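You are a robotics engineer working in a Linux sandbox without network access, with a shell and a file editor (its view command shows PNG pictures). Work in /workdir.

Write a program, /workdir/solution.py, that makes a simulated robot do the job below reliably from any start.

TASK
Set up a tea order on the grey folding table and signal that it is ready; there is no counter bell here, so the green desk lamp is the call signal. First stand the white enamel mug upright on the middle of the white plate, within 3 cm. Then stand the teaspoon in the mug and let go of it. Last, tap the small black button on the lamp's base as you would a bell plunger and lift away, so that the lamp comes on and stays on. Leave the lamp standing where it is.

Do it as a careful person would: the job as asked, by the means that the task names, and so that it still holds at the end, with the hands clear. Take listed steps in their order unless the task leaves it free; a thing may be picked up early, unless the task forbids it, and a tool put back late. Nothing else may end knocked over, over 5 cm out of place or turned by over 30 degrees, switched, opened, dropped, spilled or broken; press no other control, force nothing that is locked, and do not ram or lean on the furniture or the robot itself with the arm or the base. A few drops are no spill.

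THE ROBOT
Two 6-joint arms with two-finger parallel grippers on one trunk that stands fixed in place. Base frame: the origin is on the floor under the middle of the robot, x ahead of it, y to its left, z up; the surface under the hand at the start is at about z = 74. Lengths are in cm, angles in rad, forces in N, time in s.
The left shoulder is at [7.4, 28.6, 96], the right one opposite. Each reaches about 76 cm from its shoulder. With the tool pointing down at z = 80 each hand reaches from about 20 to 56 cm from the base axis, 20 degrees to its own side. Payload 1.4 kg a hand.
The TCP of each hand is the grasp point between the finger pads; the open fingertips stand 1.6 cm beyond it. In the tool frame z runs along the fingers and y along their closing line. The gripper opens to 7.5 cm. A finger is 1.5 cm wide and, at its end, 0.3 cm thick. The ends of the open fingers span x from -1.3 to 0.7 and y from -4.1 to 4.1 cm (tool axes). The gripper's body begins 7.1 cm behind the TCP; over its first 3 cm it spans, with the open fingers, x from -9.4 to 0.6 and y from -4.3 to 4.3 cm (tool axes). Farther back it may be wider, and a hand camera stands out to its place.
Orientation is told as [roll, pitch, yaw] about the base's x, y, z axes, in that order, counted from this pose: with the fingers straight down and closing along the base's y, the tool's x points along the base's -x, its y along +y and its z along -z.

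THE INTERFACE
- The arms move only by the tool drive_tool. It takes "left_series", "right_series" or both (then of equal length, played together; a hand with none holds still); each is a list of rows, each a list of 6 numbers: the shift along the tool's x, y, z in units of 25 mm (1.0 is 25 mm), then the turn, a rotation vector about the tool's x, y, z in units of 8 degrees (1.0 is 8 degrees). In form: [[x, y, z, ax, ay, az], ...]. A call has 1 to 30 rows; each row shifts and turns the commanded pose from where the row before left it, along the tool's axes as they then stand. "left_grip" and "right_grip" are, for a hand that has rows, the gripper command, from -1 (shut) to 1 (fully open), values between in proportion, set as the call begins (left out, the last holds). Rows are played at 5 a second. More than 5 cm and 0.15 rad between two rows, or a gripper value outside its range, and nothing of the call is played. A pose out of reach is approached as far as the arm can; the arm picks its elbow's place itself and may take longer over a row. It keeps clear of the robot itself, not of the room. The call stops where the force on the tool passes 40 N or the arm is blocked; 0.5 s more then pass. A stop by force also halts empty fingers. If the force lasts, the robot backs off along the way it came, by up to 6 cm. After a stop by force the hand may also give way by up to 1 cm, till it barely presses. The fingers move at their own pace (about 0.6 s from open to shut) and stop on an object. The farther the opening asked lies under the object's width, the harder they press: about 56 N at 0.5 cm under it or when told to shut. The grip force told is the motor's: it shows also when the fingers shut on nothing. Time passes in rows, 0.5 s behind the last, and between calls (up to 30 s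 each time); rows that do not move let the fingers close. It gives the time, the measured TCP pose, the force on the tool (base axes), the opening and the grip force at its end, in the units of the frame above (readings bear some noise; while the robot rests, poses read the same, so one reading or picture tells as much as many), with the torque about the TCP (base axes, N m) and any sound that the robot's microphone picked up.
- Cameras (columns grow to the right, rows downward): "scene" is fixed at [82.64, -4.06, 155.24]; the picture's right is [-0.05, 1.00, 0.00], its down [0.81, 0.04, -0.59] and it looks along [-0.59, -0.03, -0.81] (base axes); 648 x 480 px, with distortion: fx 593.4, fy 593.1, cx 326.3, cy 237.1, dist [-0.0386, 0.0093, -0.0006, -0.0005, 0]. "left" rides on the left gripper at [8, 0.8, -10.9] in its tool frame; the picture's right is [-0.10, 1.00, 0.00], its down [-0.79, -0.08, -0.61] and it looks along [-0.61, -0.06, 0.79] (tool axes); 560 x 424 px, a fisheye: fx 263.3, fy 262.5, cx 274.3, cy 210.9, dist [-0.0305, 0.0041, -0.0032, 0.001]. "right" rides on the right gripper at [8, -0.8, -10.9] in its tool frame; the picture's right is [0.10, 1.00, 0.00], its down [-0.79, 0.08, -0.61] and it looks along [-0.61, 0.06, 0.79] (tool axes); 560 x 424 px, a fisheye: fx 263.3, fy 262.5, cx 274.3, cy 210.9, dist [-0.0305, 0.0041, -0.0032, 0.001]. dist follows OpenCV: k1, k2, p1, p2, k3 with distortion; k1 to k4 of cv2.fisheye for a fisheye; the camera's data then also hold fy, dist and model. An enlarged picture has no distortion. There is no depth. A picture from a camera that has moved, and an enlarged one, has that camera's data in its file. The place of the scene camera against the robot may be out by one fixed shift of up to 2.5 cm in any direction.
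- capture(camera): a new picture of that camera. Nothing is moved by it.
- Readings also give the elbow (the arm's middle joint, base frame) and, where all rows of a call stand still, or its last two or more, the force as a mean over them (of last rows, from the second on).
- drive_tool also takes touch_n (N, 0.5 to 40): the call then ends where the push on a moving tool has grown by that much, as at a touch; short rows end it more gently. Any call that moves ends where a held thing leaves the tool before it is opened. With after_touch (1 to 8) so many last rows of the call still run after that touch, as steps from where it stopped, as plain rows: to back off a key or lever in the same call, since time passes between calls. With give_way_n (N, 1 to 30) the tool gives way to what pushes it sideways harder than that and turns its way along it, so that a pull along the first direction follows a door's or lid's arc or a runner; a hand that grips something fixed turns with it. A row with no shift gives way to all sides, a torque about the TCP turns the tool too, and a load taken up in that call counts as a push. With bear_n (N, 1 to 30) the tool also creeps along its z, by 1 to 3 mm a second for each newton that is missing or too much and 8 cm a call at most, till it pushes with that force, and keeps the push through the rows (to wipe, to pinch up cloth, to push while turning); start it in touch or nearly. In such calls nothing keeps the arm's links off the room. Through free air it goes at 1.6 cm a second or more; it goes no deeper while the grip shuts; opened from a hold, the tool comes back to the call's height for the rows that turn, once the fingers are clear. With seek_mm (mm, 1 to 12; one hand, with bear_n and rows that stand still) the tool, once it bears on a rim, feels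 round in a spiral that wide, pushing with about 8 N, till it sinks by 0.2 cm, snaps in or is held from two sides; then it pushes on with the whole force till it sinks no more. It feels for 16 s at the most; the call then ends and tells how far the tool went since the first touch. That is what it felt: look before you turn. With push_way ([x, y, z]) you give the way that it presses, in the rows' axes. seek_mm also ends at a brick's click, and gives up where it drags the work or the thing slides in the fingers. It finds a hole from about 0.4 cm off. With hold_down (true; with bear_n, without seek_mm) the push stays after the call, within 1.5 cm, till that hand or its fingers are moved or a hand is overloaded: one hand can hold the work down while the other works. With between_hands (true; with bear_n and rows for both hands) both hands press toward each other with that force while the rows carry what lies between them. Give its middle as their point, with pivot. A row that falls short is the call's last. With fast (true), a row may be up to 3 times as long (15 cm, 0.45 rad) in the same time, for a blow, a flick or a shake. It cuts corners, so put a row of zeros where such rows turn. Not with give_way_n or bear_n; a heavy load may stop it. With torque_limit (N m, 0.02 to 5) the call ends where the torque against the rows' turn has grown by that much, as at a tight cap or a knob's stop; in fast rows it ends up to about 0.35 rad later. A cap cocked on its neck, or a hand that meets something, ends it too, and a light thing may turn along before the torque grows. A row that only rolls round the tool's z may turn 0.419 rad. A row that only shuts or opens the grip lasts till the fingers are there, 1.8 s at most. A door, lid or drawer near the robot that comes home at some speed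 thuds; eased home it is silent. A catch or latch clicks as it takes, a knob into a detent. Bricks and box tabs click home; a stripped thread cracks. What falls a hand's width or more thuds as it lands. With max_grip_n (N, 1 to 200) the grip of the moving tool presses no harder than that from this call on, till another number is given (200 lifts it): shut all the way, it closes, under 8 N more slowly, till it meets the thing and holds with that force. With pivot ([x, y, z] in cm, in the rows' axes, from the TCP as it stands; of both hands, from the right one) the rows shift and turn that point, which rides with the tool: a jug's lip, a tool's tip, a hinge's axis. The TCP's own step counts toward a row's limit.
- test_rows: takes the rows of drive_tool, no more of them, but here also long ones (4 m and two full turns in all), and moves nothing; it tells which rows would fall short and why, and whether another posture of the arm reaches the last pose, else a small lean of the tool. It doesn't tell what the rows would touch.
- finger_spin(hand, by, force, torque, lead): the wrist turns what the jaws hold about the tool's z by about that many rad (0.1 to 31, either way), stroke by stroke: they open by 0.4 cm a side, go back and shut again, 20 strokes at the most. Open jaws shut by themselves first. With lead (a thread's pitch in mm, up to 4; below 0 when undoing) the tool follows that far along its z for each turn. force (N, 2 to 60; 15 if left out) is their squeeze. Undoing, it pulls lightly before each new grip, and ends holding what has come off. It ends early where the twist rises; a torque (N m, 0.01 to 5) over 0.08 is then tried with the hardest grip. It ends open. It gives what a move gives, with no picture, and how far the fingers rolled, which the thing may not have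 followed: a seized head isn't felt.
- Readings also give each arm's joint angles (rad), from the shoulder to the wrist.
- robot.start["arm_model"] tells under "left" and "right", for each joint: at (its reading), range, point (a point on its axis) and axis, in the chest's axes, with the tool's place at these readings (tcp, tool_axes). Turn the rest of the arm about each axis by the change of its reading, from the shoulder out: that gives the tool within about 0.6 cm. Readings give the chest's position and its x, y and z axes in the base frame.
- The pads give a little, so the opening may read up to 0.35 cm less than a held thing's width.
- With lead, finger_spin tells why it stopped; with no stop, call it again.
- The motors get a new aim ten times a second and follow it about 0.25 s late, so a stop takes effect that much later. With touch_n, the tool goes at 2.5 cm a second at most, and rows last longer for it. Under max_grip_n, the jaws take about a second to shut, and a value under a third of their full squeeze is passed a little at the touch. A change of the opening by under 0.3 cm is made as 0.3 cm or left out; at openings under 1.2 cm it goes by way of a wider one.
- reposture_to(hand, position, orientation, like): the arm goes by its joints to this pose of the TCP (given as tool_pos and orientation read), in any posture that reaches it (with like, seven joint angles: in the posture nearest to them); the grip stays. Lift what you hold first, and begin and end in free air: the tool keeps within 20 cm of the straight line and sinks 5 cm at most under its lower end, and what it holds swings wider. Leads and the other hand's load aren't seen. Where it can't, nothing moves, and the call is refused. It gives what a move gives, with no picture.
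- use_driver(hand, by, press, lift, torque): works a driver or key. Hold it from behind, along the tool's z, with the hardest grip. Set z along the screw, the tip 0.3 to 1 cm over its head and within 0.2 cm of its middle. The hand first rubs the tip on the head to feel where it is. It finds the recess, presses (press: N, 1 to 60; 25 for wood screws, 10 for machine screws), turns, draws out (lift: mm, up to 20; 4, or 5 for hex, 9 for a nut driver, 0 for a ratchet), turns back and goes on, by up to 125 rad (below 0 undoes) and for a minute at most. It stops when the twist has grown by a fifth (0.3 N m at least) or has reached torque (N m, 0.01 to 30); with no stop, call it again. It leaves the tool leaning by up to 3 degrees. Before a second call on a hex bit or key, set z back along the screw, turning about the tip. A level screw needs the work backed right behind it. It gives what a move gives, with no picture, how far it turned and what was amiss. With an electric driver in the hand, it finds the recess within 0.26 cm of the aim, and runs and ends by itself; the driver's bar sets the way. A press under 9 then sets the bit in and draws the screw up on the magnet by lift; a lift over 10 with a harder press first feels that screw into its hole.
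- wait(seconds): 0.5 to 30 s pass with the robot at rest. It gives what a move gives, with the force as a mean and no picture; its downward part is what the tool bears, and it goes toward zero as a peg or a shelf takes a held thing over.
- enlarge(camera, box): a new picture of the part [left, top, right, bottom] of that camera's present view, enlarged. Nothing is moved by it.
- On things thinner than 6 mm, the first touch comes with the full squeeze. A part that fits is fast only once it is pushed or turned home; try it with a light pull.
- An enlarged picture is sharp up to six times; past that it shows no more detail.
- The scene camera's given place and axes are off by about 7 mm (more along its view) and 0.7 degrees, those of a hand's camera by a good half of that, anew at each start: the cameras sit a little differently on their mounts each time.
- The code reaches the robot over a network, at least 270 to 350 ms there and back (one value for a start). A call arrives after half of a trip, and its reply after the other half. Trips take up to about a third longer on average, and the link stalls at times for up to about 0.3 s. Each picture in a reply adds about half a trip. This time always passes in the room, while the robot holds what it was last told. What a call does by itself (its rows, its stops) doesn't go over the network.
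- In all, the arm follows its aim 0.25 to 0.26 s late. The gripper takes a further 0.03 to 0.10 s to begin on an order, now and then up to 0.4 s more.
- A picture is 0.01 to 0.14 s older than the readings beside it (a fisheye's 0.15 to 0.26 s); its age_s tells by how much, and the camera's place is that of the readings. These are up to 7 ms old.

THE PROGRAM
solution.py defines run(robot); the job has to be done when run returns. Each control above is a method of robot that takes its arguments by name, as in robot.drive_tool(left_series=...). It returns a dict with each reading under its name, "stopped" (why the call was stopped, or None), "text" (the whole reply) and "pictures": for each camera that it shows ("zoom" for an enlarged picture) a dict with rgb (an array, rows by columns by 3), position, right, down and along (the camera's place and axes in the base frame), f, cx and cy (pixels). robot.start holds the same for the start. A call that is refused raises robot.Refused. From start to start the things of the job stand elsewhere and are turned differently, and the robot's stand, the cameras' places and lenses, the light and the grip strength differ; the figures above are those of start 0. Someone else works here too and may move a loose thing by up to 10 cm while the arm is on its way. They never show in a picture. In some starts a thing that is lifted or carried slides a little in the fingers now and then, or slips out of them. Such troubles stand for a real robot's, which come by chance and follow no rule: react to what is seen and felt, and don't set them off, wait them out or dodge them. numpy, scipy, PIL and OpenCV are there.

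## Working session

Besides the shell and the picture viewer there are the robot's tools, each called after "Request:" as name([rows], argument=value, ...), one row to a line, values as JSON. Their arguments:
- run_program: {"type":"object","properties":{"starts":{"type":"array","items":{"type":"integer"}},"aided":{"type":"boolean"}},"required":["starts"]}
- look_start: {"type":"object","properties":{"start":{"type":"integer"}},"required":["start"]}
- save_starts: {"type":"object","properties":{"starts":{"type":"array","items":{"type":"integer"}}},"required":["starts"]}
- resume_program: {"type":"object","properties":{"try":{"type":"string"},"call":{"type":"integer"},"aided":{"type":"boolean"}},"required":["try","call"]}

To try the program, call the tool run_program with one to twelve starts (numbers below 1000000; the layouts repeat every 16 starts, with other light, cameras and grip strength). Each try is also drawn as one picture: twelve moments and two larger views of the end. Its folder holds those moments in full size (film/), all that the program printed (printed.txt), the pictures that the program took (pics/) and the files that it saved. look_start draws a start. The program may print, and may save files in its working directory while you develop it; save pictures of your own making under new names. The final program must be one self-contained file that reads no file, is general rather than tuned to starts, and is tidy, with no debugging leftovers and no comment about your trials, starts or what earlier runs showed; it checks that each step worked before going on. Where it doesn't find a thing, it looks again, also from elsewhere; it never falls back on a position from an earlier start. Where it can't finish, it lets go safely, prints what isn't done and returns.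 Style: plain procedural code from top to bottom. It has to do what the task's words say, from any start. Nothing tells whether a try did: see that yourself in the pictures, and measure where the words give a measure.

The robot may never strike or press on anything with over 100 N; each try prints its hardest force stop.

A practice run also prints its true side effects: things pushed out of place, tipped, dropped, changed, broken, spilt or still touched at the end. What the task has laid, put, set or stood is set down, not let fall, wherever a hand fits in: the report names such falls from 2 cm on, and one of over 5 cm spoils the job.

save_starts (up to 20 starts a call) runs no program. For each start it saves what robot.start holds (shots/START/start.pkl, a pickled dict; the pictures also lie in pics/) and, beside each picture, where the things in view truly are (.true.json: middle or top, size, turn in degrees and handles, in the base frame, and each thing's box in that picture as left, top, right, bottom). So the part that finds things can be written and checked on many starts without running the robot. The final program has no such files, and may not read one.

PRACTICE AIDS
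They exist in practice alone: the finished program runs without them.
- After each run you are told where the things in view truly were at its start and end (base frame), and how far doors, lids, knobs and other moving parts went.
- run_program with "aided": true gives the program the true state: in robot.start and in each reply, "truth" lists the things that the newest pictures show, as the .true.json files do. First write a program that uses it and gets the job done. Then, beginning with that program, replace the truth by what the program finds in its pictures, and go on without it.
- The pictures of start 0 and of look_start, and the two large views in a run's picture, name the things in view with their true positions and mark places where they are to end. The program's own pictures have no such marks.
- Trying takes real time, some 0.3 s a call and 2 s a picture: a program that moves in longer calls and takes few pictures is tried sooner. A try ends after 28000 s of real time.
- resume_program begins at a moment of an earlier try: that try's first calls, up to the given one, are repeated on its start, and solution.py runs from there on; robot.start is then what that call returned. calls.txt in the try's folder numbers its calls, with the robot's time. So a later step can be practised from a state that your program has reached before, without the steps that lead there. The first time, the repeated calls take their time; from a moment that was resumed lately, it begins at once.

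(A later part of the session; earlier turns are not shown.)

Request:
run_program(starts=[34,36,37,39,42,43,44,47], aided=true)

```text
start 34: the program ran to its end; ended at 200 s after 112 calls; force stops 0; side effects: none; picture: runs/017_start34/film.png
truly, at the start (base frame, cm): enamel mug middle [50.8, -11.9, 78.0], turned -90.0 degrees; side plate middle [31.9, -2.9, 75.0], turned -170.0 degrees; teaspoon middle [30.8, 26.8, 74.7], turned 140.0 degrees; lamp button middle [49.2, 17.3, 76.6], slid to -0.0 (shut 0.0, open 0.3); lamp gooseneck middle [55.7, 13.2, 96.7], turned to -0.0 degrees (shut -70.0, open 70.0); lamp neck middle [54.5, 18.7, 91.3], turned to 0.2 degrees (shut -35.0, open 30.0); lamp shade middle [57.7, 6.4, 97.9], turned to 0.0 degrees (shut -50.0, open 40.0); desk lamp middle [54.2, 15.3, 80.8], turned -90.0 degrees; packet of labels middle [55.8, 28.6, 74.6], turned -90.0 degrees; pencil eraser middle [62.5, 28.1, 74.8], turned -98.0 degrees
truly, at the end (base frame, cm): enamel mug middle [32.2, -3.4, 78.6], turned -82.0 degrees; side plate middle [31.9, -2.9, 75.0], turned -170.0 degrees; teaspoon middle [34.5, -4.6, 81.8], turned 131.0 degrees; lamp button middle [49.2, 17.3, 76.6], slid to -0.0 (shut 0.0, open 0.3); lamp neck middle [54.5, 18.7, 91.3], turned to 0.2 degrees (shut -35.0, open 30.0); packet of labels middle [55.8, 28.6, 74.6], turned -90.0 degrees; lamp gooseneck middle [55.7, 13.2, 96.7], turned to -0.0 degrees (shut -70.0, open 70.0); desk lamp middle [54.2, 15.3, 80.8], turned -90.0 degrees; pencil eraser middle [62.5, 28.1, 74.8], turned -98.0 degrees; lamp shade middle [57.7, 6.4, 97.8], turned to 0.1 degrees (shut -50.0, open 40.0)
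truly, parts that move: lamp button slides from 0 (shut) to 3 (open) mm: -0 at the start, -0 to -0 on the way, -0 at the end; lamp gooseneck turns from -70 (shut) to 70 (open) degrees: -0 at the start, -0 to -0 on the way, -0 at the end; lamp neck turns from -35 (shut) to 30 (open) degrees: 0.2 at the start, 0.2 to 0.2 on the way, 0.2 at the end; lamp shade turns from -50 (shut) to 40 (open) degrees: 0 at the start, 0 to 0.1 on the way, 0.1 at the end; locking tongue turns from 0 (shut) to 60 (open) degrees: -6 at the start, -6 to -6 on the way, -6 at the end; locking tab turns from 0 (shut) to 90 (open) degrees: -0 at the start, -0 to -0 on the way, -0 at the end
Done: mug on the plate
Done: teaspoon in the mug
Done: lamp on

start 36: the program ran to its end; ended at 292 s after 202 calls; force stops 0; side effects: none; picture: runs/017_start36/film.png
truly, at the start (base frame, cm): enamel mug middle [63.0, -24.6, 78.0], turned -90.0 degrees; side plate middle [35.7, -10.0, 75.0], turned 104.0 degrees; teaspoon middle [45.7, 19.8, 74.7], turned -110.0 degrees; lamp button middle [59.2, 17.3, 76.6], slid to -0.0 (shut 0.0, open 0.3); lamp gooseneck middle [65.7, 13.2, 96.7], turned to -0.0 degrees (shut -70.0, open 70.0); lamp neck middle [64.5, 18.7, 91.3], turned to 0.2 degrees (shut -35.0, open 30.0); lamp shade middle [67.7, 6.4, 97.9], turned to 0.0 degrees (shut -50.0, open 40.0); desk lamp middle [64.2, 15.3, 80.8], turned -90.0 degrees
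truly, at the end (base frame, cm): enamel mug middle [36.1, -10.7, 78.6], turned -68.0 degrees; side plate middle [35.7, -10.0, 75.0], turned 104.0 degrees; teaspoon middle [38.4, -8.0, 81.3], turned -160.0 degrees; lamp button middle [59.1, 17.3, 76.6], slid to -0.0 (shut 0.0, open 0.3); lamp neck middle [64.4, 18.7, 91.3], turned to 0.3 degrees (shut -35.0, open 30.0); packet of labels middle [65.8, 28.6, 74.6], turned -90.0 degrees; lamp gooseneck middle [65.6, 13.2, 96.7], turned to -0.0 degrees (shut -70.0, open 70.0)
truly, parts that move: lamp button slides from 0 (shut) to 3 (open) mm: -0 at the start, -0 to -0 on the way, -0 at the end; lamp gooseneck turns from -70 (shut) to 70 (open) degrees: -0 at the start, -0 to -0 on the way, -0 at the end; lamp neck turns from -35 (shut) to 30 (open) degrees: 0.2 at the start, 0.2 to 0.3 on the way, 0.3 at the end; lamp shade turns from -50 (shut) to 40 (open) degrees: 0 at the start, 0 to 0.1 on the way, 0.1 at the end; locking tongue turns from 0 (shut) to 60 (open) degrees: -6 at the start, -6 to -6 on the way, -6 at the end; locking tab turns from 0 (shut) to 90 (open) degrees: -0 at the start, -0 to -0 on the way, -0 at the end
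Trying the mug again: the mug could not be brought over the plate
Done: mug on the plate
Done: teaspoon in the mug
Done: lamp on

start 37: the program ran to its end; ended at 206 s after 131 calls; force stops 0; side effects: none; picture: runs/017_start37/film.png
truly, at the start (base frame, cm): enamel mug middle [60.8, -21.6, 78.0], turned -90.0 degrees; side plate middle [43.5, -15.4, 75.0], turned -98.0 degrees; teaspoon middle [30.7, 25.4, 74.7], turned 56.0 degrees; lamp button middle [54.2, 17.3, 76.6], slid to -0.0 (shut 0.0, open 0.3); lamp gooseneck middle [60.7, 13.2, 96.7], turned to -0.0 degrees (shut -70.0, open 70.0); lamp neck middle [59.5, 18.7, 91.3], turned to 0.2 degrees (shut -35.0, open 30.0); lamp shade middle [62.7, 6.4, 97.9], turned to 0.0 degrees (shut -50.0, open 40.0); desk lamp middle [59.2, 15.3, 80.8], turned -90.0 degrees
truly, at the end (base frame, cm): enamel mug middle [43.7, -16.2, 78.6], turned -88.0 degrees; side plate middle [43.5, -15.4, 75.0], turned -98.0 degrees; teaspoon middle [45.1, -15.1, 80.3], turned 169.0 degrees; lamp button middle [54.2, 17.3, 76.6], slid to -0.0 (shut 0.0, open 0.3); lamp neck middle [59.5, 18.7, 91.3], turned to 0.3 degrees (shut -35.0, open 30.0); packet of labels middle [60.8, 28.6, 74.6], turned -90.0 degrees; lamp gooseneck middle [60.7, 13.2, 96.7], turned to -0.0 degrees (shut -70.0, open 70.0); desk lamp middle [59.2, 15.3, 80.8], turned -90.0 degrees
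truly, parts that move: lamp button slides from 0 (shut) to 3 (open) mm: -0 at the start, -0 to -0 on the way, -0 at the end; lamp gooseneck turns from -70 (shut) to 70 (open) degrees: -0 at the start, -0 to -0 on the way, -0 at the end; lamp neck turns from -35 (shut) to 30 (open) degrees: 0.2 at the start, 0.2 to 0.3 on the way, 0.3 at the end; lamp shade turns from -50 (shut) to 40 (open) degrees: 0 at the start, 0 to 0.1 on the way, 0.1 at the end; locking tongue turns from 0 (shut) to 60 (open) degrees: -6 at the start, -6 to -6 on the way, -6 at the end; locking tab turns from 0 (shut) to 90 (open) degrees: -0 at the start, -0 to -0 on the way, -0 at the end
Done: mug on the plate
Done: teaspoon in the mug
Done: lamp on

start 39: the program ran to its end; ended at 208 s after 130 calls; force stops 0; side effects: none; picture: runs/017_start39/film.png
truly, at the start (base frame, cm): enamel mug middle [54.8, -18.8, 78.0], turned -90.0 degrees; side plate middle [34.8, -8.0, 75.0], turned 63.0 degrees; teaspoon middle [39.8, 20.3, 74.7], turned -158.0 degrees; lamp button middle [54.2, 22.3, 76.6], slid to -0.0 (shut 0.0, open 0.3); lamp gooseneck middle [60.7, 18.2, 96.7], turned to -0.0 degrees (shut -70.0, open 70.0); lamp neck middle [59.5, 23.7, 91.3], turned to 0.2 degrees (shut -35.0, open 30.0); lamp shade middle [62.7, 11.4, 97.9], turned to 0.0 degrees (shut -50.0, open 40.0); desk lamp middle [59.2, 20.3, 80.8], turned -90.0 degrees; packet of labels middle [60.8, 33.6, 74.6], turned -90.0 degrees
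truly, at the end (base frame, cm): enamel mug middle [34.8, -8.8, 78.6], turned -86.0 degrees; side plate middle [34.8, -8.0, 75.0], turned 63.0 degrees; teaspoon middle [36.6, -9.4, 81.0], turned 137.0 degrees; lamp button middle [54.2, 22.3, 76.6], slid to -0.0 (shut 0.0, open 0.3); lamp neck middle [59.4, 23.7, 91.3], turned to 0.3 degrees (shut -35.0, open 30.0); lamp gooseneck middle [60.7, 18.2, 96.7], turned to -0.0 degrees (shut -70.0, open 70.0); packet of labels middle [60.8, 33.6, 74.6], turned -90.0 degrees; desk lamp middle [59.2, 20.3, 80.8], turned -90.0 degrees; lamp shade middle [62.6, 11.4, 97.8], turned to 0.1 degrees (shut -50.0, open 40.0)
truly, parts that move: lamp button slides from 0 (shut) to 3 (open) mm: -0 at the start, -0 to -0 on the way, -0 at the end; lamp gooseneck turns from -70 (shut) to 70 (open) degrees: -0 at the start, -0 to -0 on the way, -0 at the end; lamp neck turns from -35 (shut) to 30 (open) degrees: 0.2 at the start, 0.2 to 0.3 on the way, 0.3 at the end; lamp shade turns from -50 (shut) to 40 (open) degrees: 0 at the start, 0 to 0.1 on the way, 0.1 at the end; locking tongue turns from 0 (shut) to 60 (open) degrees: -6 at the start, -6 to -6 on the way, -6 at the end; locking tab turns from 0 (shut) to 90 (open) degrees: -0 at the start, -0 to -0 on the way, -0 at the end
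Trying the mug again: the mug is no longer where it was
Done: mug on the plate
Done: teaspoon in the mug
Done: lamp on

start 42: the program ran to its end; ended at 296 s after 206 calls; force stops 0; side effects: mug was dropped, not set down; enamel mug was let fall 10 cm into its place; picture: runs/017_start42/film.png
truly, at the start (base frame, cm): enamel mug middle [57.5, -23.3, 78.0], turned -90.0 degrees; side plate middle [33.3, -12.5, 75.0], turned 116.0 degrees; teaspoon middle [41.3, 16.4, 74.7], turned -93.0 degrees; lamp button middle [54.2, 12.3, 76.6], slid to -0.0 (shut 0.0, open 0.3); lamp gooseneck middle [60.7, 8.2, 96.7], turned to -0.0 degrees (shut -70.0, open 70.0); lamp neck middle [59.5, 13.7, 91.3], turned to 0.2 degrees (shut -35.0, open 30.0); lamp shade middle [62.7, 1.4, 97.9], turned to 0.0 degrees (shut -50.0, open 40.0); desk lamp middle [59.2, 10.3, 80.8], turned -90.0 degrees
truly, at the end (base frame, cm): enamel mug middle [34.4, -13.4, 78.6], turned -26.0 degrees; side plate middle [33.3, -12.5, 75.0], turned 116.0 degrees; teaspoon middle [35.6, -12.1, 80.9], turned -167.0 degrees; lamp button middle [54.2, 12.3, 76.6], slid to -0.0 (shut 0.0, open 0.3); lamp neck middle [59.4, 13.7, 91.3], turned to 0.3 degrees (shut -35.0, open 30.0); packet of labels middle [60.8, 23.6, 74.6], turned -90.0 degrees
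truly, parts that move: lamp button slides from 0 (shut) to 3 (open) mm: -0 at the start, -0 to -0 on the way, -0 at the end; lamp gooseneck turns from -70 (shut) to 70 (open) degrees: -0 at the start, -0 to -0 on the way, -0 at the end; lamp neck turns from -35 (shut) to 30 (open) degrees: 0.2 at the start, 0.2 to 0.3 on the way, 0.3 at the end; lamp shade turns from -50 (shut) to 40 (open) degrees: 0 at the start, 0 to 0.1 on the way, 0.1 at the end; locking tongue turns from 0 (shut) to 60 (open) degrees: -6 at the start, -6 to -6 on the way, -6 at the end
Trying the mug again: the mug could not be brought over the plate
Done: mug on the plate
Done: teaspoon in the mug
Done: lamp on

start 43: the program ran to its end; ended at 226 s after 134 calls; force stops 0; side effects: teaspoon is still touched; picture: runs/017_start43/film.png
truly, at the start (base frame, cm): enamel mug middle [59.3, -17.6, 78.0], turned -90.0 degrees; side plate middle [40.2, -6.5, 75.0], turned 111.0 degrees; teaspoon middle [41.8, 15.5, 74.7], turned -7.0 degrees; lamp button middle [54.2, 22.3, 76.6], slid to -0.0 (shut 0.0, open 0.3); lamp gooseneck middle [60.7, 18.2, 96.7], turned to -0.0 degrees (shut -70.0, open 70.0); lamp shade middle [62.7, 11.4, 97.9], turned to 0.0 degrees (shut -50.0, open 40.0); lamp neck middle [59.5, 23.7, 91.3], turned to 0.2 degrees (shut -35.0, open 30.0); desk lamp middle [59.2, 20.3, 80.8], turned -90.0 degrees
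truly, at the end (base frame, cm): enamel mug middle [41.1, -6.6, 78.6], turned -17.0 degrees; side plate middle [40.2, -6.5, 75.0], turned 111.0 degrees; teaspoon middle [38.7, -7.2, 92.2], turned 59.0 degrees; lamp button middle [54.2, 22.3, 76.6], slid to -0.0 (shut 0.0, open 0.3); lamp shade middle [62.7, 11.4, 97.9], turned to 0.0 degrees (shut -50.0, open 40.0); lamp gooseneck middle [60.7, 18.2, 96.7], turned to -0.0 degrees (shut -70.0, open 70.0); lamp neck middle [59.5, 23.7, 91.3], turned to 0.2 degrees (shut -35.0, open 30.0); desk lamp middle [59.2, 20.3, 80.8], turned -90.0 degrees; milk powder sachet middle [79.3, -11.6, 78.6], turned -98.0 degrees
truly, parts that move: lamp button slides from 0 (shut) to 3 (open) mm: -0 at the start, -0 to -0 on the way, -0 at the end; lamp gooseneck turns from -70 (shut) to 70 (open) degrees: -0 at the start, -0 to -0 on the way, -0 at the end; lamp shade turns from -50 (shut) to 40 (open) degrees: 0 at the start, 0 to 0 on the way, 0 at the end; lamp neck turns from -35 (shut) to 30 (open) degrees: 0.2 at the start, 0.2 to 0.2 on the way, 0.2 at the end; locking tongue turns from 0 (shut) to 60 (open) degrees: -6 at the start, -6 to -6 on the way, -6 at the end; locking tab turns from 0 (shut) to 90 (open) degrees: -0 at the start, -0 to -0 on the way, -0 at the end
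Trying the mug again: the mug is no longer where it was
Done: mug on the plate
Trying the teaspoon again: the teaspoon did not come along: the fingers are empty
Trying the teaspoon again: the teaspoon did not go into the mug
Not done: teaspoon in the mug, lamp on (the left hand has no clear way)
The left hand stays where it is: the left hand has no clear way

start 44: the program ran to its end; ended at 219 s after 132 calls; force stops 0; side effects: none; picture: runs/017_start44/film.png
truly, at the start (base frame, cm): enamel mug middle [59.9, -7.0, 78.0], turned -90.0 degrees; side plate middle [33.2, -13.5, 75.0], turned 131.0 degrees; teaspoon middle [38.3, 17.9, 74.7], turned 91.0 degrees; lamp button middle [54.2, 12.3, 76.6], slid to -0.0 (shut 0.0, open 0.3); lamp neck middle [59.5, 13.7, 91.3], turned to 0.2 degrees (shut -35.0, open 30.0); lamp shade middle [62.7, 1.4, 97.9], turned to 0.0 degrees (shut -50.0, open 40.0); desk lamp middle [59.2, 10.3, 80.8], turned -90.0 degrees
truly, at the end (base frame, cm): enamel mug middle [33.6, -14.3, 78.6], turned -87.0 degrees; side plate middle [33.2, -13.5, 75.0], turned 131.0 degrees; teaspoon middle [35.1, -15.3, 81.1], turned 118.0 degrees; lamp button middle [54.2, 12.3, 76.6], slid to -0.0 (shut 0.0, open 0.3); lamp neck middle [59.5, 13.7, 91.3], turned to 0.3 degrees (shut -35.0, open 30.0); packet of labels middle [60.8, 23.6, 74.6], turned -90.0 degrees; lamp gooseneck middle [60.7, 8.2, 96.7], turned to -0.0 degrees (shut -70.0, open 70.0)
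truly, parts that move: lamp button slides from 0 (shut) to 3 (open) mm: -0 at the start, -0 to -0 on the way, -0 at the end; lamp neck turns from -35 (shut) to 30 (open) degrees: 0.2 at the start, 0.2 to 0.3 on the way, 0.3 at the end; lamp shade turns from -50 (shut) to 40 (open) degrees: 0 at the start, 0 to 0.1 on the way, 0.1 at the end; lamp gooseneck turns from -70 (shut) to 70 (open) degrees: -0 at the start, -0 to -0 on the way, -0 at the end; locking tongue turns from 0 (shut) to 60 (open) degrees: -6 at the start, -6 to -6 on the way, -6 at the end
Trying the mug again: the mug is no longer where it was
Done: mug on the plate
Done: teaspoon in the mug
Done: lamp on

start 47: the program ran to its end; ended at 193 s after 117 calls; force stops 0; side effects: none; picture: runs/017_start47/film.png
truly, at the start (base frame, cm): enamel mug middle [52.9, -18.5, 78.0], turned -90.0 degrees; side plate middle [33.3, -0.7, 75.0], turned -67.0 degrees; teaspoon middle [34.0, 28.1, 74.7], turned -174.0 degrees; lamp button middle [54.2, 22.3, 76.6], slid to -0.0 (shut 0.0, open 0.3); lamp gooseneck middle [60.7, 18.2, 96.7], turned to -0.0 degrees (shut -70.0, open 70.0); lamp neck middle [59.5, 23.7, 91.3], turned to 0.2 degrees (shut -35.0, open 30.0); lamp shade middle [62.7, 11.4, 97.9], turned to 0.0 degrees (shut -50.0, open 40.0); desk lamp middle [59.2, 20.3, 80.8], turned -90.0 degrees
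truly, at the end (base frame, cm): enamel mug middle [34.1, -0.8, 78.6], turned -16.0 degrees; side plate middle [33.3, -0.7, 75.0], turned -67.0 degrees; teaspoon middle [34.7, 0.2, 80.6], turned -174.0 degrees; lamp button middle [54.2, 22.3, 76.6], slid to -0.0 (shut 0.0, open 0.3); lamp neck middle [59.5, 23.7, 91.3], turned to 0.3 degrees (shut -35.0, open 30.0); lamp gooseneck middle [60.7, 18.2, 96.7], turned to -0.0 degrees (shut -70.0, open 70.0); packet of labels middle [60.8, 33.6, 74.6], turned -90.0 degrees; desk lamp middle [59.2, 20.3, 80.8], turned -90.0 degrees
truly, parts that move: lamp button slides from 0 (shut) to 3 (open) mm: -0 at the start, -0 to -0 on the way, -0 at the end; lamp gooseneck turns from -70 (shut) to 70 (open) degrees: -0 at the start, -0 to -0 on the way, -0 at the end; lamp neck turns from -35 (shut) to 30 (open) degrees: 0.2 at the start, 0.2 to 0.3 on the way, 0.3 at the end; lamp shade turns from -50 (shut) to 40 (open) degrees: 0 at the start, 0 to 0.1 on the way, 0.1 at the end; locking tongue turns from 0 (shut) to 60 (open) degrees: -6 at the start, -6 to -6 on the way, -6 at the end; locking tab turns from 0 (shut) to 90 (open) degrees: -0 at the start, -0 to -0 on the way, -0 at the end
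Done: mug on the plate
Done: teaspoon in the mug
Done: lamp on
```

```bash
cd /workdir; ls; ls runs | tail -20; wc -l src/*; cat src/1_head.py src/2_arm.py
```

```text
dev
pics
runs
shots
solution.py
src
start0
010_start1
010_start9
011_start9
012_start9
013_start9
014_start0
015_start0
015_start13
015_start3
016_start14
016_start6
016_start8
017_start34
017_start36
017_start37
017_start39
017_start42
017_start43
017_start44
017_start47
  158 src/1_head.py
   81 src/2_arm.py
  319 src/3_see.py
   57 src/4_calib.py
  164 src/5_move.py
  127 src/6_survey.py
  190 src/7_mug.py
  183 src/8_spoon.py
   85 src/9_lamp.py
   21 src/9_zrun.py
 1385 total
"""Tea order: mug onto the plate, teaspoon into the mug, then tap the lamp on.

Lengths are in cm. A pose is [x, y, z, heading, pitch, roll] with angles in degrees;
a positive pitch leans the fingers toward the heading.
"""
from itertools import compress

import cv2
import numpy as np
from scipy.ndimage import maximum_filter1d
from scipy.optimize import least_squares
from scipy.spatial.distance import cdist
from scipy.spatial.transform import Rotation

UP = np.array([0.0, 0.0, 1.0])
TABLE = 74.0
WORK_AREA = np.array([45.0, 0.0, TABLE])

# The robot.
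OTHER = {'left': 'right', 'right': 'left'}
SHOULDER = {'left': np.array([6.0, 30.0, 96.0]), 'right': np.array([6.0, -30.0, 96.0])}
TOOL_DOWN = np.diag([-1.0, 1.0, -1.0])
UPPER_ARM, FOREARM, WRIST_LINK = 26.4, 25.22, 7.38
WRIST_TO_TCP = np.array([4.33, 0.0, 16.7])
JOINT_MIN = np.array([-2.5, -1.5, 0.24, -1.536, -1.536, -2.059])
JOINT_MAX = np.array([2.5, 2.0, 3.054, 1.536, 1.536, 2.059])
HAND_WEIGHT_AT = np.array([-3.3, 0.0, -11.0])
CAMERA_IN_TOOL = np.array([8.0, 0.0, -10.9])
CLEAR_OF_FINGERS = np.array([-0.31, 0.0, 0.95])
FARTHEST = 66.0
FINGERTIP = np.array([0.1, 0.0, 1.55])
FINGERTIP_EDGE = np.array([0.4, 0.0, 1.5])
MARGIN = 3.0
FULL_OPENING = 7.5
EMPTY = 0.12
STILL = [0.0] * 6
REST = {'left': np.array([28.0, 40, 98, 0, 10, 0]), 'right': np.array([28.0, -46, 98, 0, 10, 0])}
# Poses from which each hand's camera takes in the table.
LOOKOUTS = {'right': [(32, -22, 96, 0, 8, 0), (40, -26, 94, 55, 15, 0), (40, -2, 97, -45, 10, 0), (30, -12, 92, 15, 28, 0)],
            'left': [(33, 16, 96, -10, 0, 0), (40, 20, 92, 10, 10, 0), (35, -6, 97, 30, 15, 0), (38, 14, 95, -55, 18, 0)]}
# Likely sizes of what is calibrated. For an arm: six joint offsets, the sag of two wrist joints, its height,
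# and the shift and turn of its camera. For the scene camera: its shift and turn.
ARM_ERROR_SIZES = np.repeat([0.04, 0.001, 0.0025, 0.3, 0.35, 0.007], [6, 1, 1, 1, 3, 3])
ERROR_SIZES = {'left': ARM_ERROR_SIZES, 'right': ARM_ERROR_SIZES, 'scene': np.repeat([1.5, 0.015], 3)}
# Balls (x, y from the pad, z, radius) that fill one finger, tip first.
FINGER = [(-0.3, 0.15, 1.0, 0.6), (0.1, 0.4, -1.0, 0.6), (-1.2, 0.4, -1.0, 0.6), (0.0, 0.9, -3.0, 0.8),
          (-2.4, 0.7, -3.0, 0.7), (-0.2, 1.7, -5.0, 0.9), (-4.5, 0.9, -5.0, 0.8), (-0.2, 2.6, -6.8, 0.9),
          (-4.5, 1.6, -6.8, 0.9), (-8.4, 1.1, -6.6, 0.9)]
FINGER_END_BALLS = 10
# Balls (x, y, z, radius) that fill the gripper's body, its motor and the camera on its bracket.
PALM = [(x, y, -8.4, 1.4) for x in (-8.3, -4.4, -0.5) for y in (-3.2, 0.0, 3.2)] + [
    (-8.3, 0, -11.0, 1.8), (-4.3, 0, -12.0, 3.2), (-4.3, 0, -15.5, 3.2),
    (2.0, 0, -13.0, 1.0), (5.0, 0, -12.4, 1.0), (8.6, 0, -11.7, 2.2)]

# The things: radius and height above the table of the rim by which each is seen.
RIM = {'plate': (10.0, 1.9), 'mug': (4.25, 7.75)}
LEAST_SHARE = {'plate': 0.45, 'mug': 0.6}
PLATE_FLOOR = 0.7
MUG_FLOOR = 0.5
MUG_FOOT = 3.7
SPOON_GRIP = -3.2
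SPOON_OPENING = 3.0
SPOON_DIP = 10.5
MUG_OPENING = 3.6
MIDDLE_TOWARD_HANDLE = 0.6
NEAR_MIDDLE, FAR_OFF_MIDDLE = 1.5, 2.1
CARRY_HEIGHT = 3.0
HANDLE_COST = 1.0
# Points (from the mug's axis, below its rim) along the outer part of its handle.
HANDLE = np.array([(5.4, 0.7), (6.2, 0.9), (6.9, 1.5), (7.3, 2.5), (7.1, 3.5), (6.5, 4.4)])
# The lamp in its own frame, as cones (from, to, radius, radius): foot, stem and neck, shade.
LAMP_FOOT = ((0, 0, 0), (0, 0, 2.2), 8.8, 8.3)
LAMP_NECK = [((0, 5.4, 0), (0, 5.4, 14), 1.2, 1.0), ((0, 5.6, 13.5), (0.8, 0.3, 20.8), 1.0, 1.0),
             ((0.8, 0.5, 20.6), (2.2, -4.6, 24.6), 1.0, 1.0)]
LAMP_SHADE = [((2.3, -4.6, 29.2), (3.2, -8.2, 24.6), 2.5, 2.8), ((3.2, -8.2, 24.6), (3.7, -10.2, 22.0), 3.0, 4.4),
              ((3.7, -10.2, 22.0), (4.6, -13.5, 17.7), 4.4, 5.3)]
BUTTON_ON_LAMP = np.array([-5.0, 2.0, 2.3])
COLLAR_WIDTH = 2.2
CAP_HEIGHT = 0.55
HOVER = 3.0
LIT_SPOT = np.array([4.0, -20.0, 0.0])
# The teaspoon as it lies, from its middle toward the bowl: (place, height, half width).
SPOON = np.array([(-6.6, 0.15, 0.45), (-5.5, 0.2, 0.48), (-4.5, 0.3, 0.45), (-3.5, 0.45, 0.4), (-2.5, 0.6, 0.35),
                  (-1.5, 0.8, 0.3), (-0.5, 0.95, 0.25), (0.5, 1.15, 0.2), (1.5, 1.25, 0.2),
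                  (3.2, 0.9, 1.1), (4.0, 0.8, 1.4), (4.8, 0.8, 1.45), (5.6, 0.8, 1.3), (6.3, 0.8, 0.95)])
BEYOND_SPOON = np.array([(-8.2, 0.1, 0.6), (-7.5, 0.1, 0.5), (7.5, 0.8, 0.6), (8.2, 0.8, 0.8)])
SPOON_HALF = 7.0
SPOON_MIDDLE = 0.7


class Setback(Exception):
    """A step did not go as planned."""


# ---------------------------------------------------------------- geometry

def turn(vector):
    return cv2.Rodrigues(np.asarray(vector, float))[0]


def unit(v):
    return v / np.linalg.norm(v, axis=-1, keepdims=True)


def level(degrees):
    """Level unit vectors with these headings."""
    a = np.radians(degrees)
    return np.stack([np.cos(a), np.sin(a), np.zeros_like(a)], -1)


def heading_of(v):
    return np.degrees(np.arctan2(v[..., 1], v[..., 0]))


def wrap(degrees):
    return (degrees + 180.0) % 360.0 - 180.0


def grid(*ranges):
    """Every combination of the ranges, one to a row."""
    return np.stack(np.meshgrid(*ranges, indexing='ij'), -1).reshape(-1, len(ranges)).astype(float)


def axes_of(poses):
    angles = np.asarray(poses, float)[..., [4, 5, 3]] * [-1, 1, 1]
    return Rotation.from_euler('yxz', angles, degrees=True).as_matrix() @ TOOL_DOWN


def pose_of(P, R):
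    pitch, roll, heading = Rotation.from_matrix(R @ TOOL_DOWN).as_euler('yxz', degrees=True)
    return np.r_[P, heading, -pitch, roll]


def read_pose(reading, hand):
    R = Rotation.from_euler('xyz', reading[hand + '_orientation']).as_matrix() @ TOOL_DOWN
    return pose_of(reading[hand + '_tool_pos'], R)


def poses_with(point_in_tool, place, heading, pitch):
    """The poses that bring a point of the tool to a place."""
    heading, pitch = np.broadcast_arrays(np.asarray(heading, float), pitch)
    angles = np.stack([heading, pitch, np.zeros_like(heading)], -1)
    R = axes_of(np.concatenate([angles, angles], -1))
    return np.concatenate([place - np.einsum('...ij,...j->...i', R, point_in_tool), angles], -1)


def shifted(poses, by):
    poses = np.array(poses, float)
    poses[..., :3] += by
    return poses


def between(a, b, step=2.5, degrees=6.0):
    """Poses from just after a up to b."""
    n = np.ceil(max(np.linalg.norm(b[:3] - a[:3]) / step, np.linalg.norm(b[3:] - a[3:]) / degrees, 1))
    return np.linspace(a, b, int(n) + 1)[1:]


# ---------------------------------------------------------------- the arm and what it must keep clear of

def solve_arm(hand, P, R):
    """For tool places P and axes R: the room left to the joint limits, and each joint's axis and point."""
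    root = SHOULDER[hand]
    wrist, z = P - R @ WRIST_TO_TCP, R[:, :, 2]
    swing = heading_of(wrist - root)
    out, side = level(swing), level(swing + 90)
    lean = np.arctan2((z * out).sum(1), -z[:, 2])
    along = np.sin(lean)[:, None] * out - np.cos(lean)[:, None] * UP
    front = np.cross(along, side)
    shoulder, knuckle = root + 2.0 * out, wrist - WRIST_LINK * along
    r, h = ((knuckle - shoulder) * out).sum(1), knuckle[:, 2] - root[2]
    bend = np.arccos(np.clip((r * r + h * h - UPPER_ARM ** 2 - FOREARM ** 2) / (2 * UPPER_ARM * FOREARM), -1, 1))
    lift = np.arctan2(r, h) - np.arctan2(FOREARM * np.sin(bend), UPPER_ARM + FOREARM * np.cos(bend))
    elbow = shoulder + UPPER_ARM * (np.sin(lift)[:, None] * out + np.cos(lift)[:, None] * UP)
    q = np.c_[np.radians(swing), lift, bend + 0.24, np.pi - lean - lift - bend - 0.24,
              np.arcsin(np.clip((z * side).sum(1), -1, 1)),
              np.arctan2(-(R[:, :, 1] * front).sum(1), -(R[:, :, 0] * front).sum(1))]
    room = np.minimum(q - JOINT_MIN, JOINT_MAX - q)
    room[:, 2] = np.minimum(room[:, 2], (UPPER_ARM + FOREARM - np.hypot(r, h)) / 10)
    return (room.min(1), np.stack([UP + 0 * out, side, side, side, front, z], 1),
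            np.stack([root + 0 * out, shoulder, elbow, knuckle, wrist, wrist], 1))


def joint_levers(hand, P, R):
    """How an offset in each joint, the wrist's sag under the hand and the arm's height shift and turn the tool."""
    _, axes, points = solve_arm(hand, P, R)
    levers = np.concatenate([np.cross(axes, P[:, None] - points), axes], 2)
    weight = np.cross((P + R @ HAND_WEIGHT_AT)[:, None] - points, -UP)
    sag = levers * (weight * axes).sum(2, keepdims=True)
    return np.concatenate([levers, sag[:, 3:5], np.broadcast_to([0, 0, 1, 0, 0, 0], (len(P), 1, 6))], 1)


def arm_balls(hand, poses, opening, load=()):
    """Balls that fill the hand, its load and the forearm at each pose, their radii, and the joints' room."""
    P, R = poses[:, :3], axes_of(poses)
    room, axes, points = solve_arm(hand, P, R)
    own = np.array([*load, *[(x, s * (opening / 2 + y), z, r) for x, y, z, r in FINGER for s in (-1, 1)], *PALM])
    links = [points[:, 2] + t * (points[:, 3] - points[:, 2]) for t in np.linspace(0, 1, 6)]
    links += [points[:, 4], points[:, 4] + 4.0 * axes[:, 4]]
    X = np.concatenate([P[:, None] + np.einsum('nij,bj->nbi', R, own[:, :3]), np.stack(links, 1)], 1)
    return X, np.r_[own[:, 3], np.full(len(links), 4.2)], room


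def cone_gap(X, a, b, radius_a, radius_b):
    """How far points lie outside a solid cone with flat ends."""
    a, b = np.asarray(a, float), np.asarray(b, float)
    length = np.linalg.norm(b - a)
    s = (X - a) @ (b - a) / length
    radius = radius_a + (radius_b - radius_a) * np.clip(s / length, 0, 1)
    off, end = np.sqrt(np.maximum(((X - a) ** 2).sum(-1) - s * s, 0)) - radius, np.maximum(-s, s - length)
    return np.hypot(np.maximum(off, 0), np.maximum(end, 0)) + np.minimum(np.maximum(off, end), 0)


def lamp_point(lamp, point):
    """A point of the lamp's own frame in the base frame; lamp is [x, y, heading]."""
    return np.array([lamp[0], lamp[1], TABLE]) + np.asarray(point) @ turn(np.radians(lamp[2]) * UP).T


def gaps_to_things(X, world):
    """The distance of points from each thing that is known."""
    gaps = {'table': X[..., 2] - TABLE,
            'trunk': np.hypot(np.maximum(X[..., 0] - 17.0, 0), np.maximum(X[..., 2] - 86.0, 0))}
    if 'plate' in world:
        gaps['plate'] = cone_gap(X, world['plate'] - 2 * UP, world['plate'], 10.0, 10.0)
    if 'mug' in world:
        mug = world['mug']
        gaps['mug'] = cone_gap(X, mug - 8 * UP, mug + 0.2 * UP, 4.1, 4.3)
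        if 'handle' in world:
            loop, across = mug + 5.2 * level(world['handle']) - 3 * UP, 0.7 * level(world['handle'] + 90)
            gaps['handle'] = cone_gap(X, loop - across, loop + across, 2.4, 2.4)
        if 'spoon stands' in world:
            gaps['spoon'] = cone_gap(X, mug, mug + 4.5 * UP, 4.5, 6.5)
    if 'lamp' in world:
        L = (X - lamp_point(world['lamp'], (0, 0, 0))) @ turn(np.radians(world['lamp'][2]) * UP)
        gaps['foot'] = cone_gap(L, *LAMP_FOOT)
        gaps['lamp'] = np.min([cone_gap(L, *part) for part in LAMP_NECK + LAMP_SHADE], 0) - 1.0
    return gaps
```

```bash
cd /workdir; cat src/5_move.py src/6_survey.py
```

```text
# ---------------------------------------------------------------- moving

def where(job, hand):
    """The hand's true pose."""
    pose = read_pose(job['reading'], hand)
    off = job['errors'][hand][:9] @ joint_levers(hand, pose[None, :3], axes_of(pose[None]))[0]
    return pose_of(pose[:3] + off[:3], turn(off[3:]) @ axes_of(pose))


def opening_of(job, hand):
    return job['reading'][hand + '_opening']


def rows_through(job, hand, poses):
    """The rows that take a hand from where it is through true poses."""
    P, R = poses[:, :3], axes_of(poses)
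    for _ in range(3):
        off = job['errors'][hand][:9] @ joint_levers(hand, P, R)
        P, R = poses[:, :3] - off[:, :3], Rotation.from_rotvec(-off[:, 3:]).as_matrix() @ axes_of(poses)
    now = read_pose(job['reading'], hand)
    P, R = np.vstack([now[:3], P]), np.concatenate([axes_of(now)[None], R])
    shifts = np.einsum('nij,ni->nj', R[:-1], np.diff(P, axis=0))
    turns = Rotation.from_matrix(R[:-1].transpose(0, 2, 1) @ R[1:]).as_rotvec(degrees=True)
    return np.c_[shifts / 2.5, turns / 8].tolist()


def play(job, hand, rows, opening=None, **options):
    """Play rows, with the fingers at an opening if one is given. Tells why they were stopped, if they were."""
    if opening is not None:
        options[hand + '_grip'] = float(2 * opening / FULL_OPENING - 1)
    for i in range(0, len(rows), 30):
        job['reading'] = job['robot'].drive_tool(**{hand + '_series': rows[i:i + 30]}, **options)
        if job['reading']['stopped']:
            return job['reading']['stopped']
    return None


def chain(stops, step=2.5):
    """Poses along straight legs from the first stop through the others."""
    return np.vstack([between(a, b, step) for a, b in zip(stops, stops[1:])])


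def move(job, hand, *stops, step=2.5, **options):
    """Go straight from stop to stop."""
    rows = rows_through(job, hand, chain([where(job, hand), *stops], step))
    return play(job, hand, rows + [STILL], **options)


def set_fingers(job, hand, opening):
    play(job, hand, [STILL] * 4, opening)


def settle(job, hand, goal, within=0.15):
    """Take up what the soft joints have left short of a pose."""
    for _ in range(3):
        if np.linalg.norm(where(job, hand)[:3] - goal[:3]) > within:
            move(job, hand, goal)


def ease_to(job, hand, goal, force):
    """Go gently to a pose. Gives how far short of it something keeps the hand.

    Friction in the joints can feel like a touch, so a touch counts only if the hand gets no farther.
    """
    short = np.linalg.norm(where(job, hand)[:3] - goal[:3])
    for _ in range(6):
        move(job, hand, goal, step=1.0, touch_n=force)
        before, short = short, np.linalg.norm(where(job, hand)[:3] - goal[:3])
        if short < 0.3 or short > before - 0.15:
            break
    return short


def gap_to_arm(job, hand, X):
    balls, radii, _ = arm_balls(hand, where(job, hand)[None], opening_of(job, hand))
    return (cdist(X.reshape(-1, 3), balls[0]) - radii).min(1).reshape(X.shape[:-1])


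def gaps_along(job, hand, poses, opening, touching=()):
    """For each thing and pose: the gap to the arm and its load. Load and finger ends may touch the things named."""
    X, radii, room = arm_balls(hand, poses, opening, job['load'][hand])
    gaps = gaps_to_things(X, job['world'])
    for name in set(touching) & set(gaps):
        gaps[name][:, :len(job['load'][hand]) + FINGER_END_BALLS] = np.inf
    gaps['other arm'] = gap_to_arm(job, OTHER[hand], X) - 1.5
    return np.array([(gap - radii).min(1) for gap in gaps.values()] + [40 * (room - 0.04)])


def tightness(job, hand, poses, opening, touching=()):
    """A cost for each pose that grows as its gaps close."""
    gaps = gaps_along(job, hand, poses, opening, touching)
    return (0.12 * np.maximum(MARGIN - gaps, 0) ** 2 + 20 * np.maximum(0.3 - gaps, 0)).sum(0)


def clear_way(job, hand, start, goal, width):
    """The stops of the shortest way between two poses that keeps clear of things and within the joints' range."""
    ends = gaps_along(job, hand, np.array([start, goal]), width).min(1)
    wanted = np.minimum(MARGIN, ends - 0.2 * np.abs(ends) - 0.1)
    detours = grid([0, -6, -12, 6], [0, -8, 8], [0, 5, 10, 16])
    ways = [[start, goal]] + [[start, shifted((start + goal) / 2, by), goal] for by in detours[1:]]
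    ways += [[start, shifted(start, by), shifted(goal, by), goal] for by in detours[1:]]
    ways += [[start, shifted(start, by), goal] for by in detours[1:]]
    ways += [[start, shifted(goal, by), goal] for by in detours[1:]]
    ways.sort(key=lambda way: np.linalg.norm(np.diff(way, axis=0)[:, :3], axis=1).sum())
    best, least = None, np.inf
    for way in ways:
        short = (wanted - gaps_along(job, hand, chain(way, 2.0), width).min(1)).max()
        if short < least:
            best, least = way, short
        if least <= 0:
            break
    if least > 1.0:
        raise Setback('the %s hand has no clear way' % hand)
    return best


def travel(job, hand, goal, opening=None):
    way = clear_way(job, hand, where(job, hand), np.asarray(goal, float), max(opening_of(job, hand), opening or 0))
    stopped = move(job, hand, *way[1:], opening=opening)
    if stopped:
        raise Setback('the %s hand was stopped: %s' % (hand, stopped))


def take(job, camera):
    raw = job['robot'].capture(camera=camera)['pictures'][camera]
    return corrected(prepare(raw, camera, job['reading']), job['errors'])


def look_at(job, hand, target, distance, heading, pitch, opening=0.0):
    """Take a picture of a place from the free viewpoint that is most like the one asked for."""
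    tries = grid([0, 5, 10, 16], np.arange(-60, 61, 15), np.arange(-20, 31, 10))
    in_tool = CAMERA_IN_TOOL + (distance + tries[:, :1]) * CLEAR_OF_FINGERS
    poses = poses_with(in_tool, target, heading + tries[:, 1], pitch + tries[:, 2])
    cameras = poses[:, :3] + axes_of(poses) @ CAMERA_IN_TOOL
    rays = target + np.linspace(0.25, 1, 8)[:, None, None] * (cameras - target)
    sight = dict(gaps_to_things(rays, job['world']), arm=gap_to_arm(job, OTHER[hand], rays))
    hidden = np.min([sight[name].min(0) for name in ('lamp', 'trunk', 'mug', 'arm') if name in sight], 0) < 2.0
    clear = gaps_along(job, hand, poses, max(opening, opening_of(job, hand))).min(0)
    cost = np.abs(tries) @ [0.15, 0.03, 0.07] + 3 * hidden + 4 * np.maximum(3.5 - clear, 0)
    travel(job, hand, poses[cost.argmin()], opening)
    return take(job, hand)


def heading_from_shoulder(hand, place):
    return heading_of(place - SHOULDER[hand])


def feel_down(job, hand, goal, beyond, step=0.3):
    """Sink to a pose, and at most some way beyond it, until the hand stalls on something. Tells whether it did."""
    if ease_to(job, hand, shifted(goal, 0.8 * UP), 15) > 1.0:
        return True
    for i in range(int((0.8 + beyond) / step) + 1):
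        height = where(job, hand)[2]
        if play(job, hand, rows_through(job, hand, np.r_[goal[:2], height - step, goal[3:]][None])):
            return True
        if i > 0 and height - where(job, hand)[2] < 0.35 * step:
            play(job, hand, rows_through(job, hand, shifted(where(job, hand), step * UP)[None]))
            return True
    return False


def drawn_back(poses, by):
    """The poses moved back along the fingers."""
    return shifted(poses, -by * axes_of(poses)[..., 2])
# ---------------------------------------------------------------- finding things

def note_marks(job):
    """Bring the places of the plate, the mug and the button up to date with their landmarks."""
    heights = {'plate': RIM['plate'][1], 'mug': RIM['mug'][1], 'button': BUTTON_ON_LAMP[2]}
    for kind, mark in job['mark'].items():
        job['world'][kind] = np.r_[job['marks'][mark], TABLE + heights[kind]]


def place_lamp(job, pics):
    """Find the lamp, and expect the button at its place on the foot. Tells whether the lamp was found."""
    lamp = find_lamp(pics)
    if lamp is not None:
        job['world'].update(lamp=lamp, button=lamp_point(lamp, BUTTON_ON_LAMP))
        job['mark'].pop('button', None)
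    return lamp is not None


def sight_button(job, pic, reach):
    spot = find_button(pic, job['world']['button'], reach)
    if spot is not None:
        if 'button' not in job['mark']:
            job['mark']['button'] = new_mark(job, spot)
        add_point_sight(job, pic, job['mark']['button'], (0, 0, spot[2]), project(pic, spot))
    return spot is not None


def first_bearings(job, pics):
    """Find the plate and the mug in each picture by itself, and calibrate roughly on them."""
    job['sights'] = []
    for kind in RIM:
        found = []
        for pic in pics:
            start = vote_for_rim(pic, kind, standing_rim(kind, (50, 0))[:3], 34)
            rim, shares, edges = fit_rim([pic], kind, np.r_[start, 0, 0], np.array([3, 3, 2, 0.08, 0.08]))
            if shares[0] > 0.6:
                found.append((start, pic, edges[0]))
        if not found:
            raise Setback('the %s is not in sight' % kind)
        places = np.array([place for place, _, _ in found])
        near = cdist(places, places) < 7
        agreed = near[near.sum(1).argmax()]
        job['mark'][kind] = new_mark(job, places[agreed].mean(0))
        for _, pic, edges in compress(found, agreed):
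            add_rim_sight(job, pic, job['mark'][kind], kind, edges)
    calibrate(job, 'soft_l1')
    note_marks(job)


def survey(job):
    """Look over the table with both hands, place the things and calibrate arms and cameras."""
    start = job['robot'].start
    pics = [prepare(raw, camera, start) for camera, raw in start['pictures'].items()]
    place_lamp(job, pics)
    for aside in (0.0, 8.0, -8.0):
        for hand, lookouts in LOOKOUTS.items():
            travel(job, OTHER[hand], REST[OTHER[hand]])
            pics.append(take(job, 'scene'))
            for i, pose in enumerate(lookouts):
                travel(job, hand, shifted(pose, [0, aside, abs(aside) / 2]), FULL_OPENING if i == 0 else 0.0)
                pics.append(take(job, hand))
        try:
            return bearings(job, pics)
        except Setback as setback:
            print('Looking again:', setback)
    raise Setback('the things are not all to be seen')


def bearings(job, pics):
    world = job['world']
    first_bearings(job, pics)
    pics = [corrected(pic, job['errors']) for pic in pics]
    if not place_lamp(job, pics):
        raise Setback('the lamp is not in sight')
    job['sights'] = []
    for pic in pics:
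        for kind in RIM:
            rim, shares, edges = fit_rim([pic], kind, standing_rim(kind, world[kind]), np.array([1, 1, 0.7, 0.05, 0.05]))
            if shares[0] > 0.45:
                add_rim_sight(job, pic, job['mark'][kind], kind, edges[0])
        sight_button(job, pic, 3.5)
        if pic.get('opening', 0) > 7:
            add_fingertip_sights(job, pic)
    calibrate(job)
    note_marks(job)
    job['pics'] = pics


def search_rim(pics, kind, expected, leeway, reach):
    """Fit a rim where it is expected or, failing that, wherever it shows within reach. Gives None if it does not."""
    fits = [fit_rim(pics, kind, expected, leeway)]
    if fits[0][1].max() < 0.7:
        fits += [fit_rim(pics, kind, np.r_[vote_for_rim(pic, kind, expected[:3], reach), 0, 0], leeway) for pic in pics]
    best = max(fits, key=lambda fit: np.linalg.norm(fit[1]))
    as_expected = np.linalg.norm(best[0][:3] - expected[:3]) < 1.2
    note(kind, 'rim', best[0] - expected, best[1]) if best[1].max() < 0.7 or not as_expected else 0
    return best if np.linalg.norm(best[1]) > (0.42 if as_expected else LEAST_SHARE[kind]) else None


def relocate(job, kind, pics, reach=13):
    """Find the standing plate or mug anew, and let the pictures improve the calibration. Gives its rim or None."""
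    world = job['world']
    found = search_rim(pics, kind, np.r_[world[kind], 0, 0], np.array([2, 2, 0.7, 0.08, 0.08]), reach)
    if found is None:
        return None
    rim, shares, edges = found
    on_plate = kind == 'mug' and np.linalg.norm(rim[:2] - world['plate'][:2]) < 14
    if on_plate:
        job['mark'].pop(kind, None)
        world[kind] = rim[:3]
        return rim
    if kind not in job['mark'] or np.linalg.norm(rim[:2] - world[kind][:2]) > 1.0:
        job['mark'][kind] = new_mark(job, rim)
    for pic, share, edge in zip(pics, shares, edges):
        if share > 0.45:
            add_rim_sight(job, pic, job['mark'][kind], kind, edge)
    calibrate(job)
    note_marks(job)
    return standing_rim(kind, world[kind])


def recorrected(job, pics):
    return [corrected(pic, job['errors']) for pic in pics]


def all_views(job):
    return [take(job, camera) for camera in ('left', 'right', 'scene')]
```

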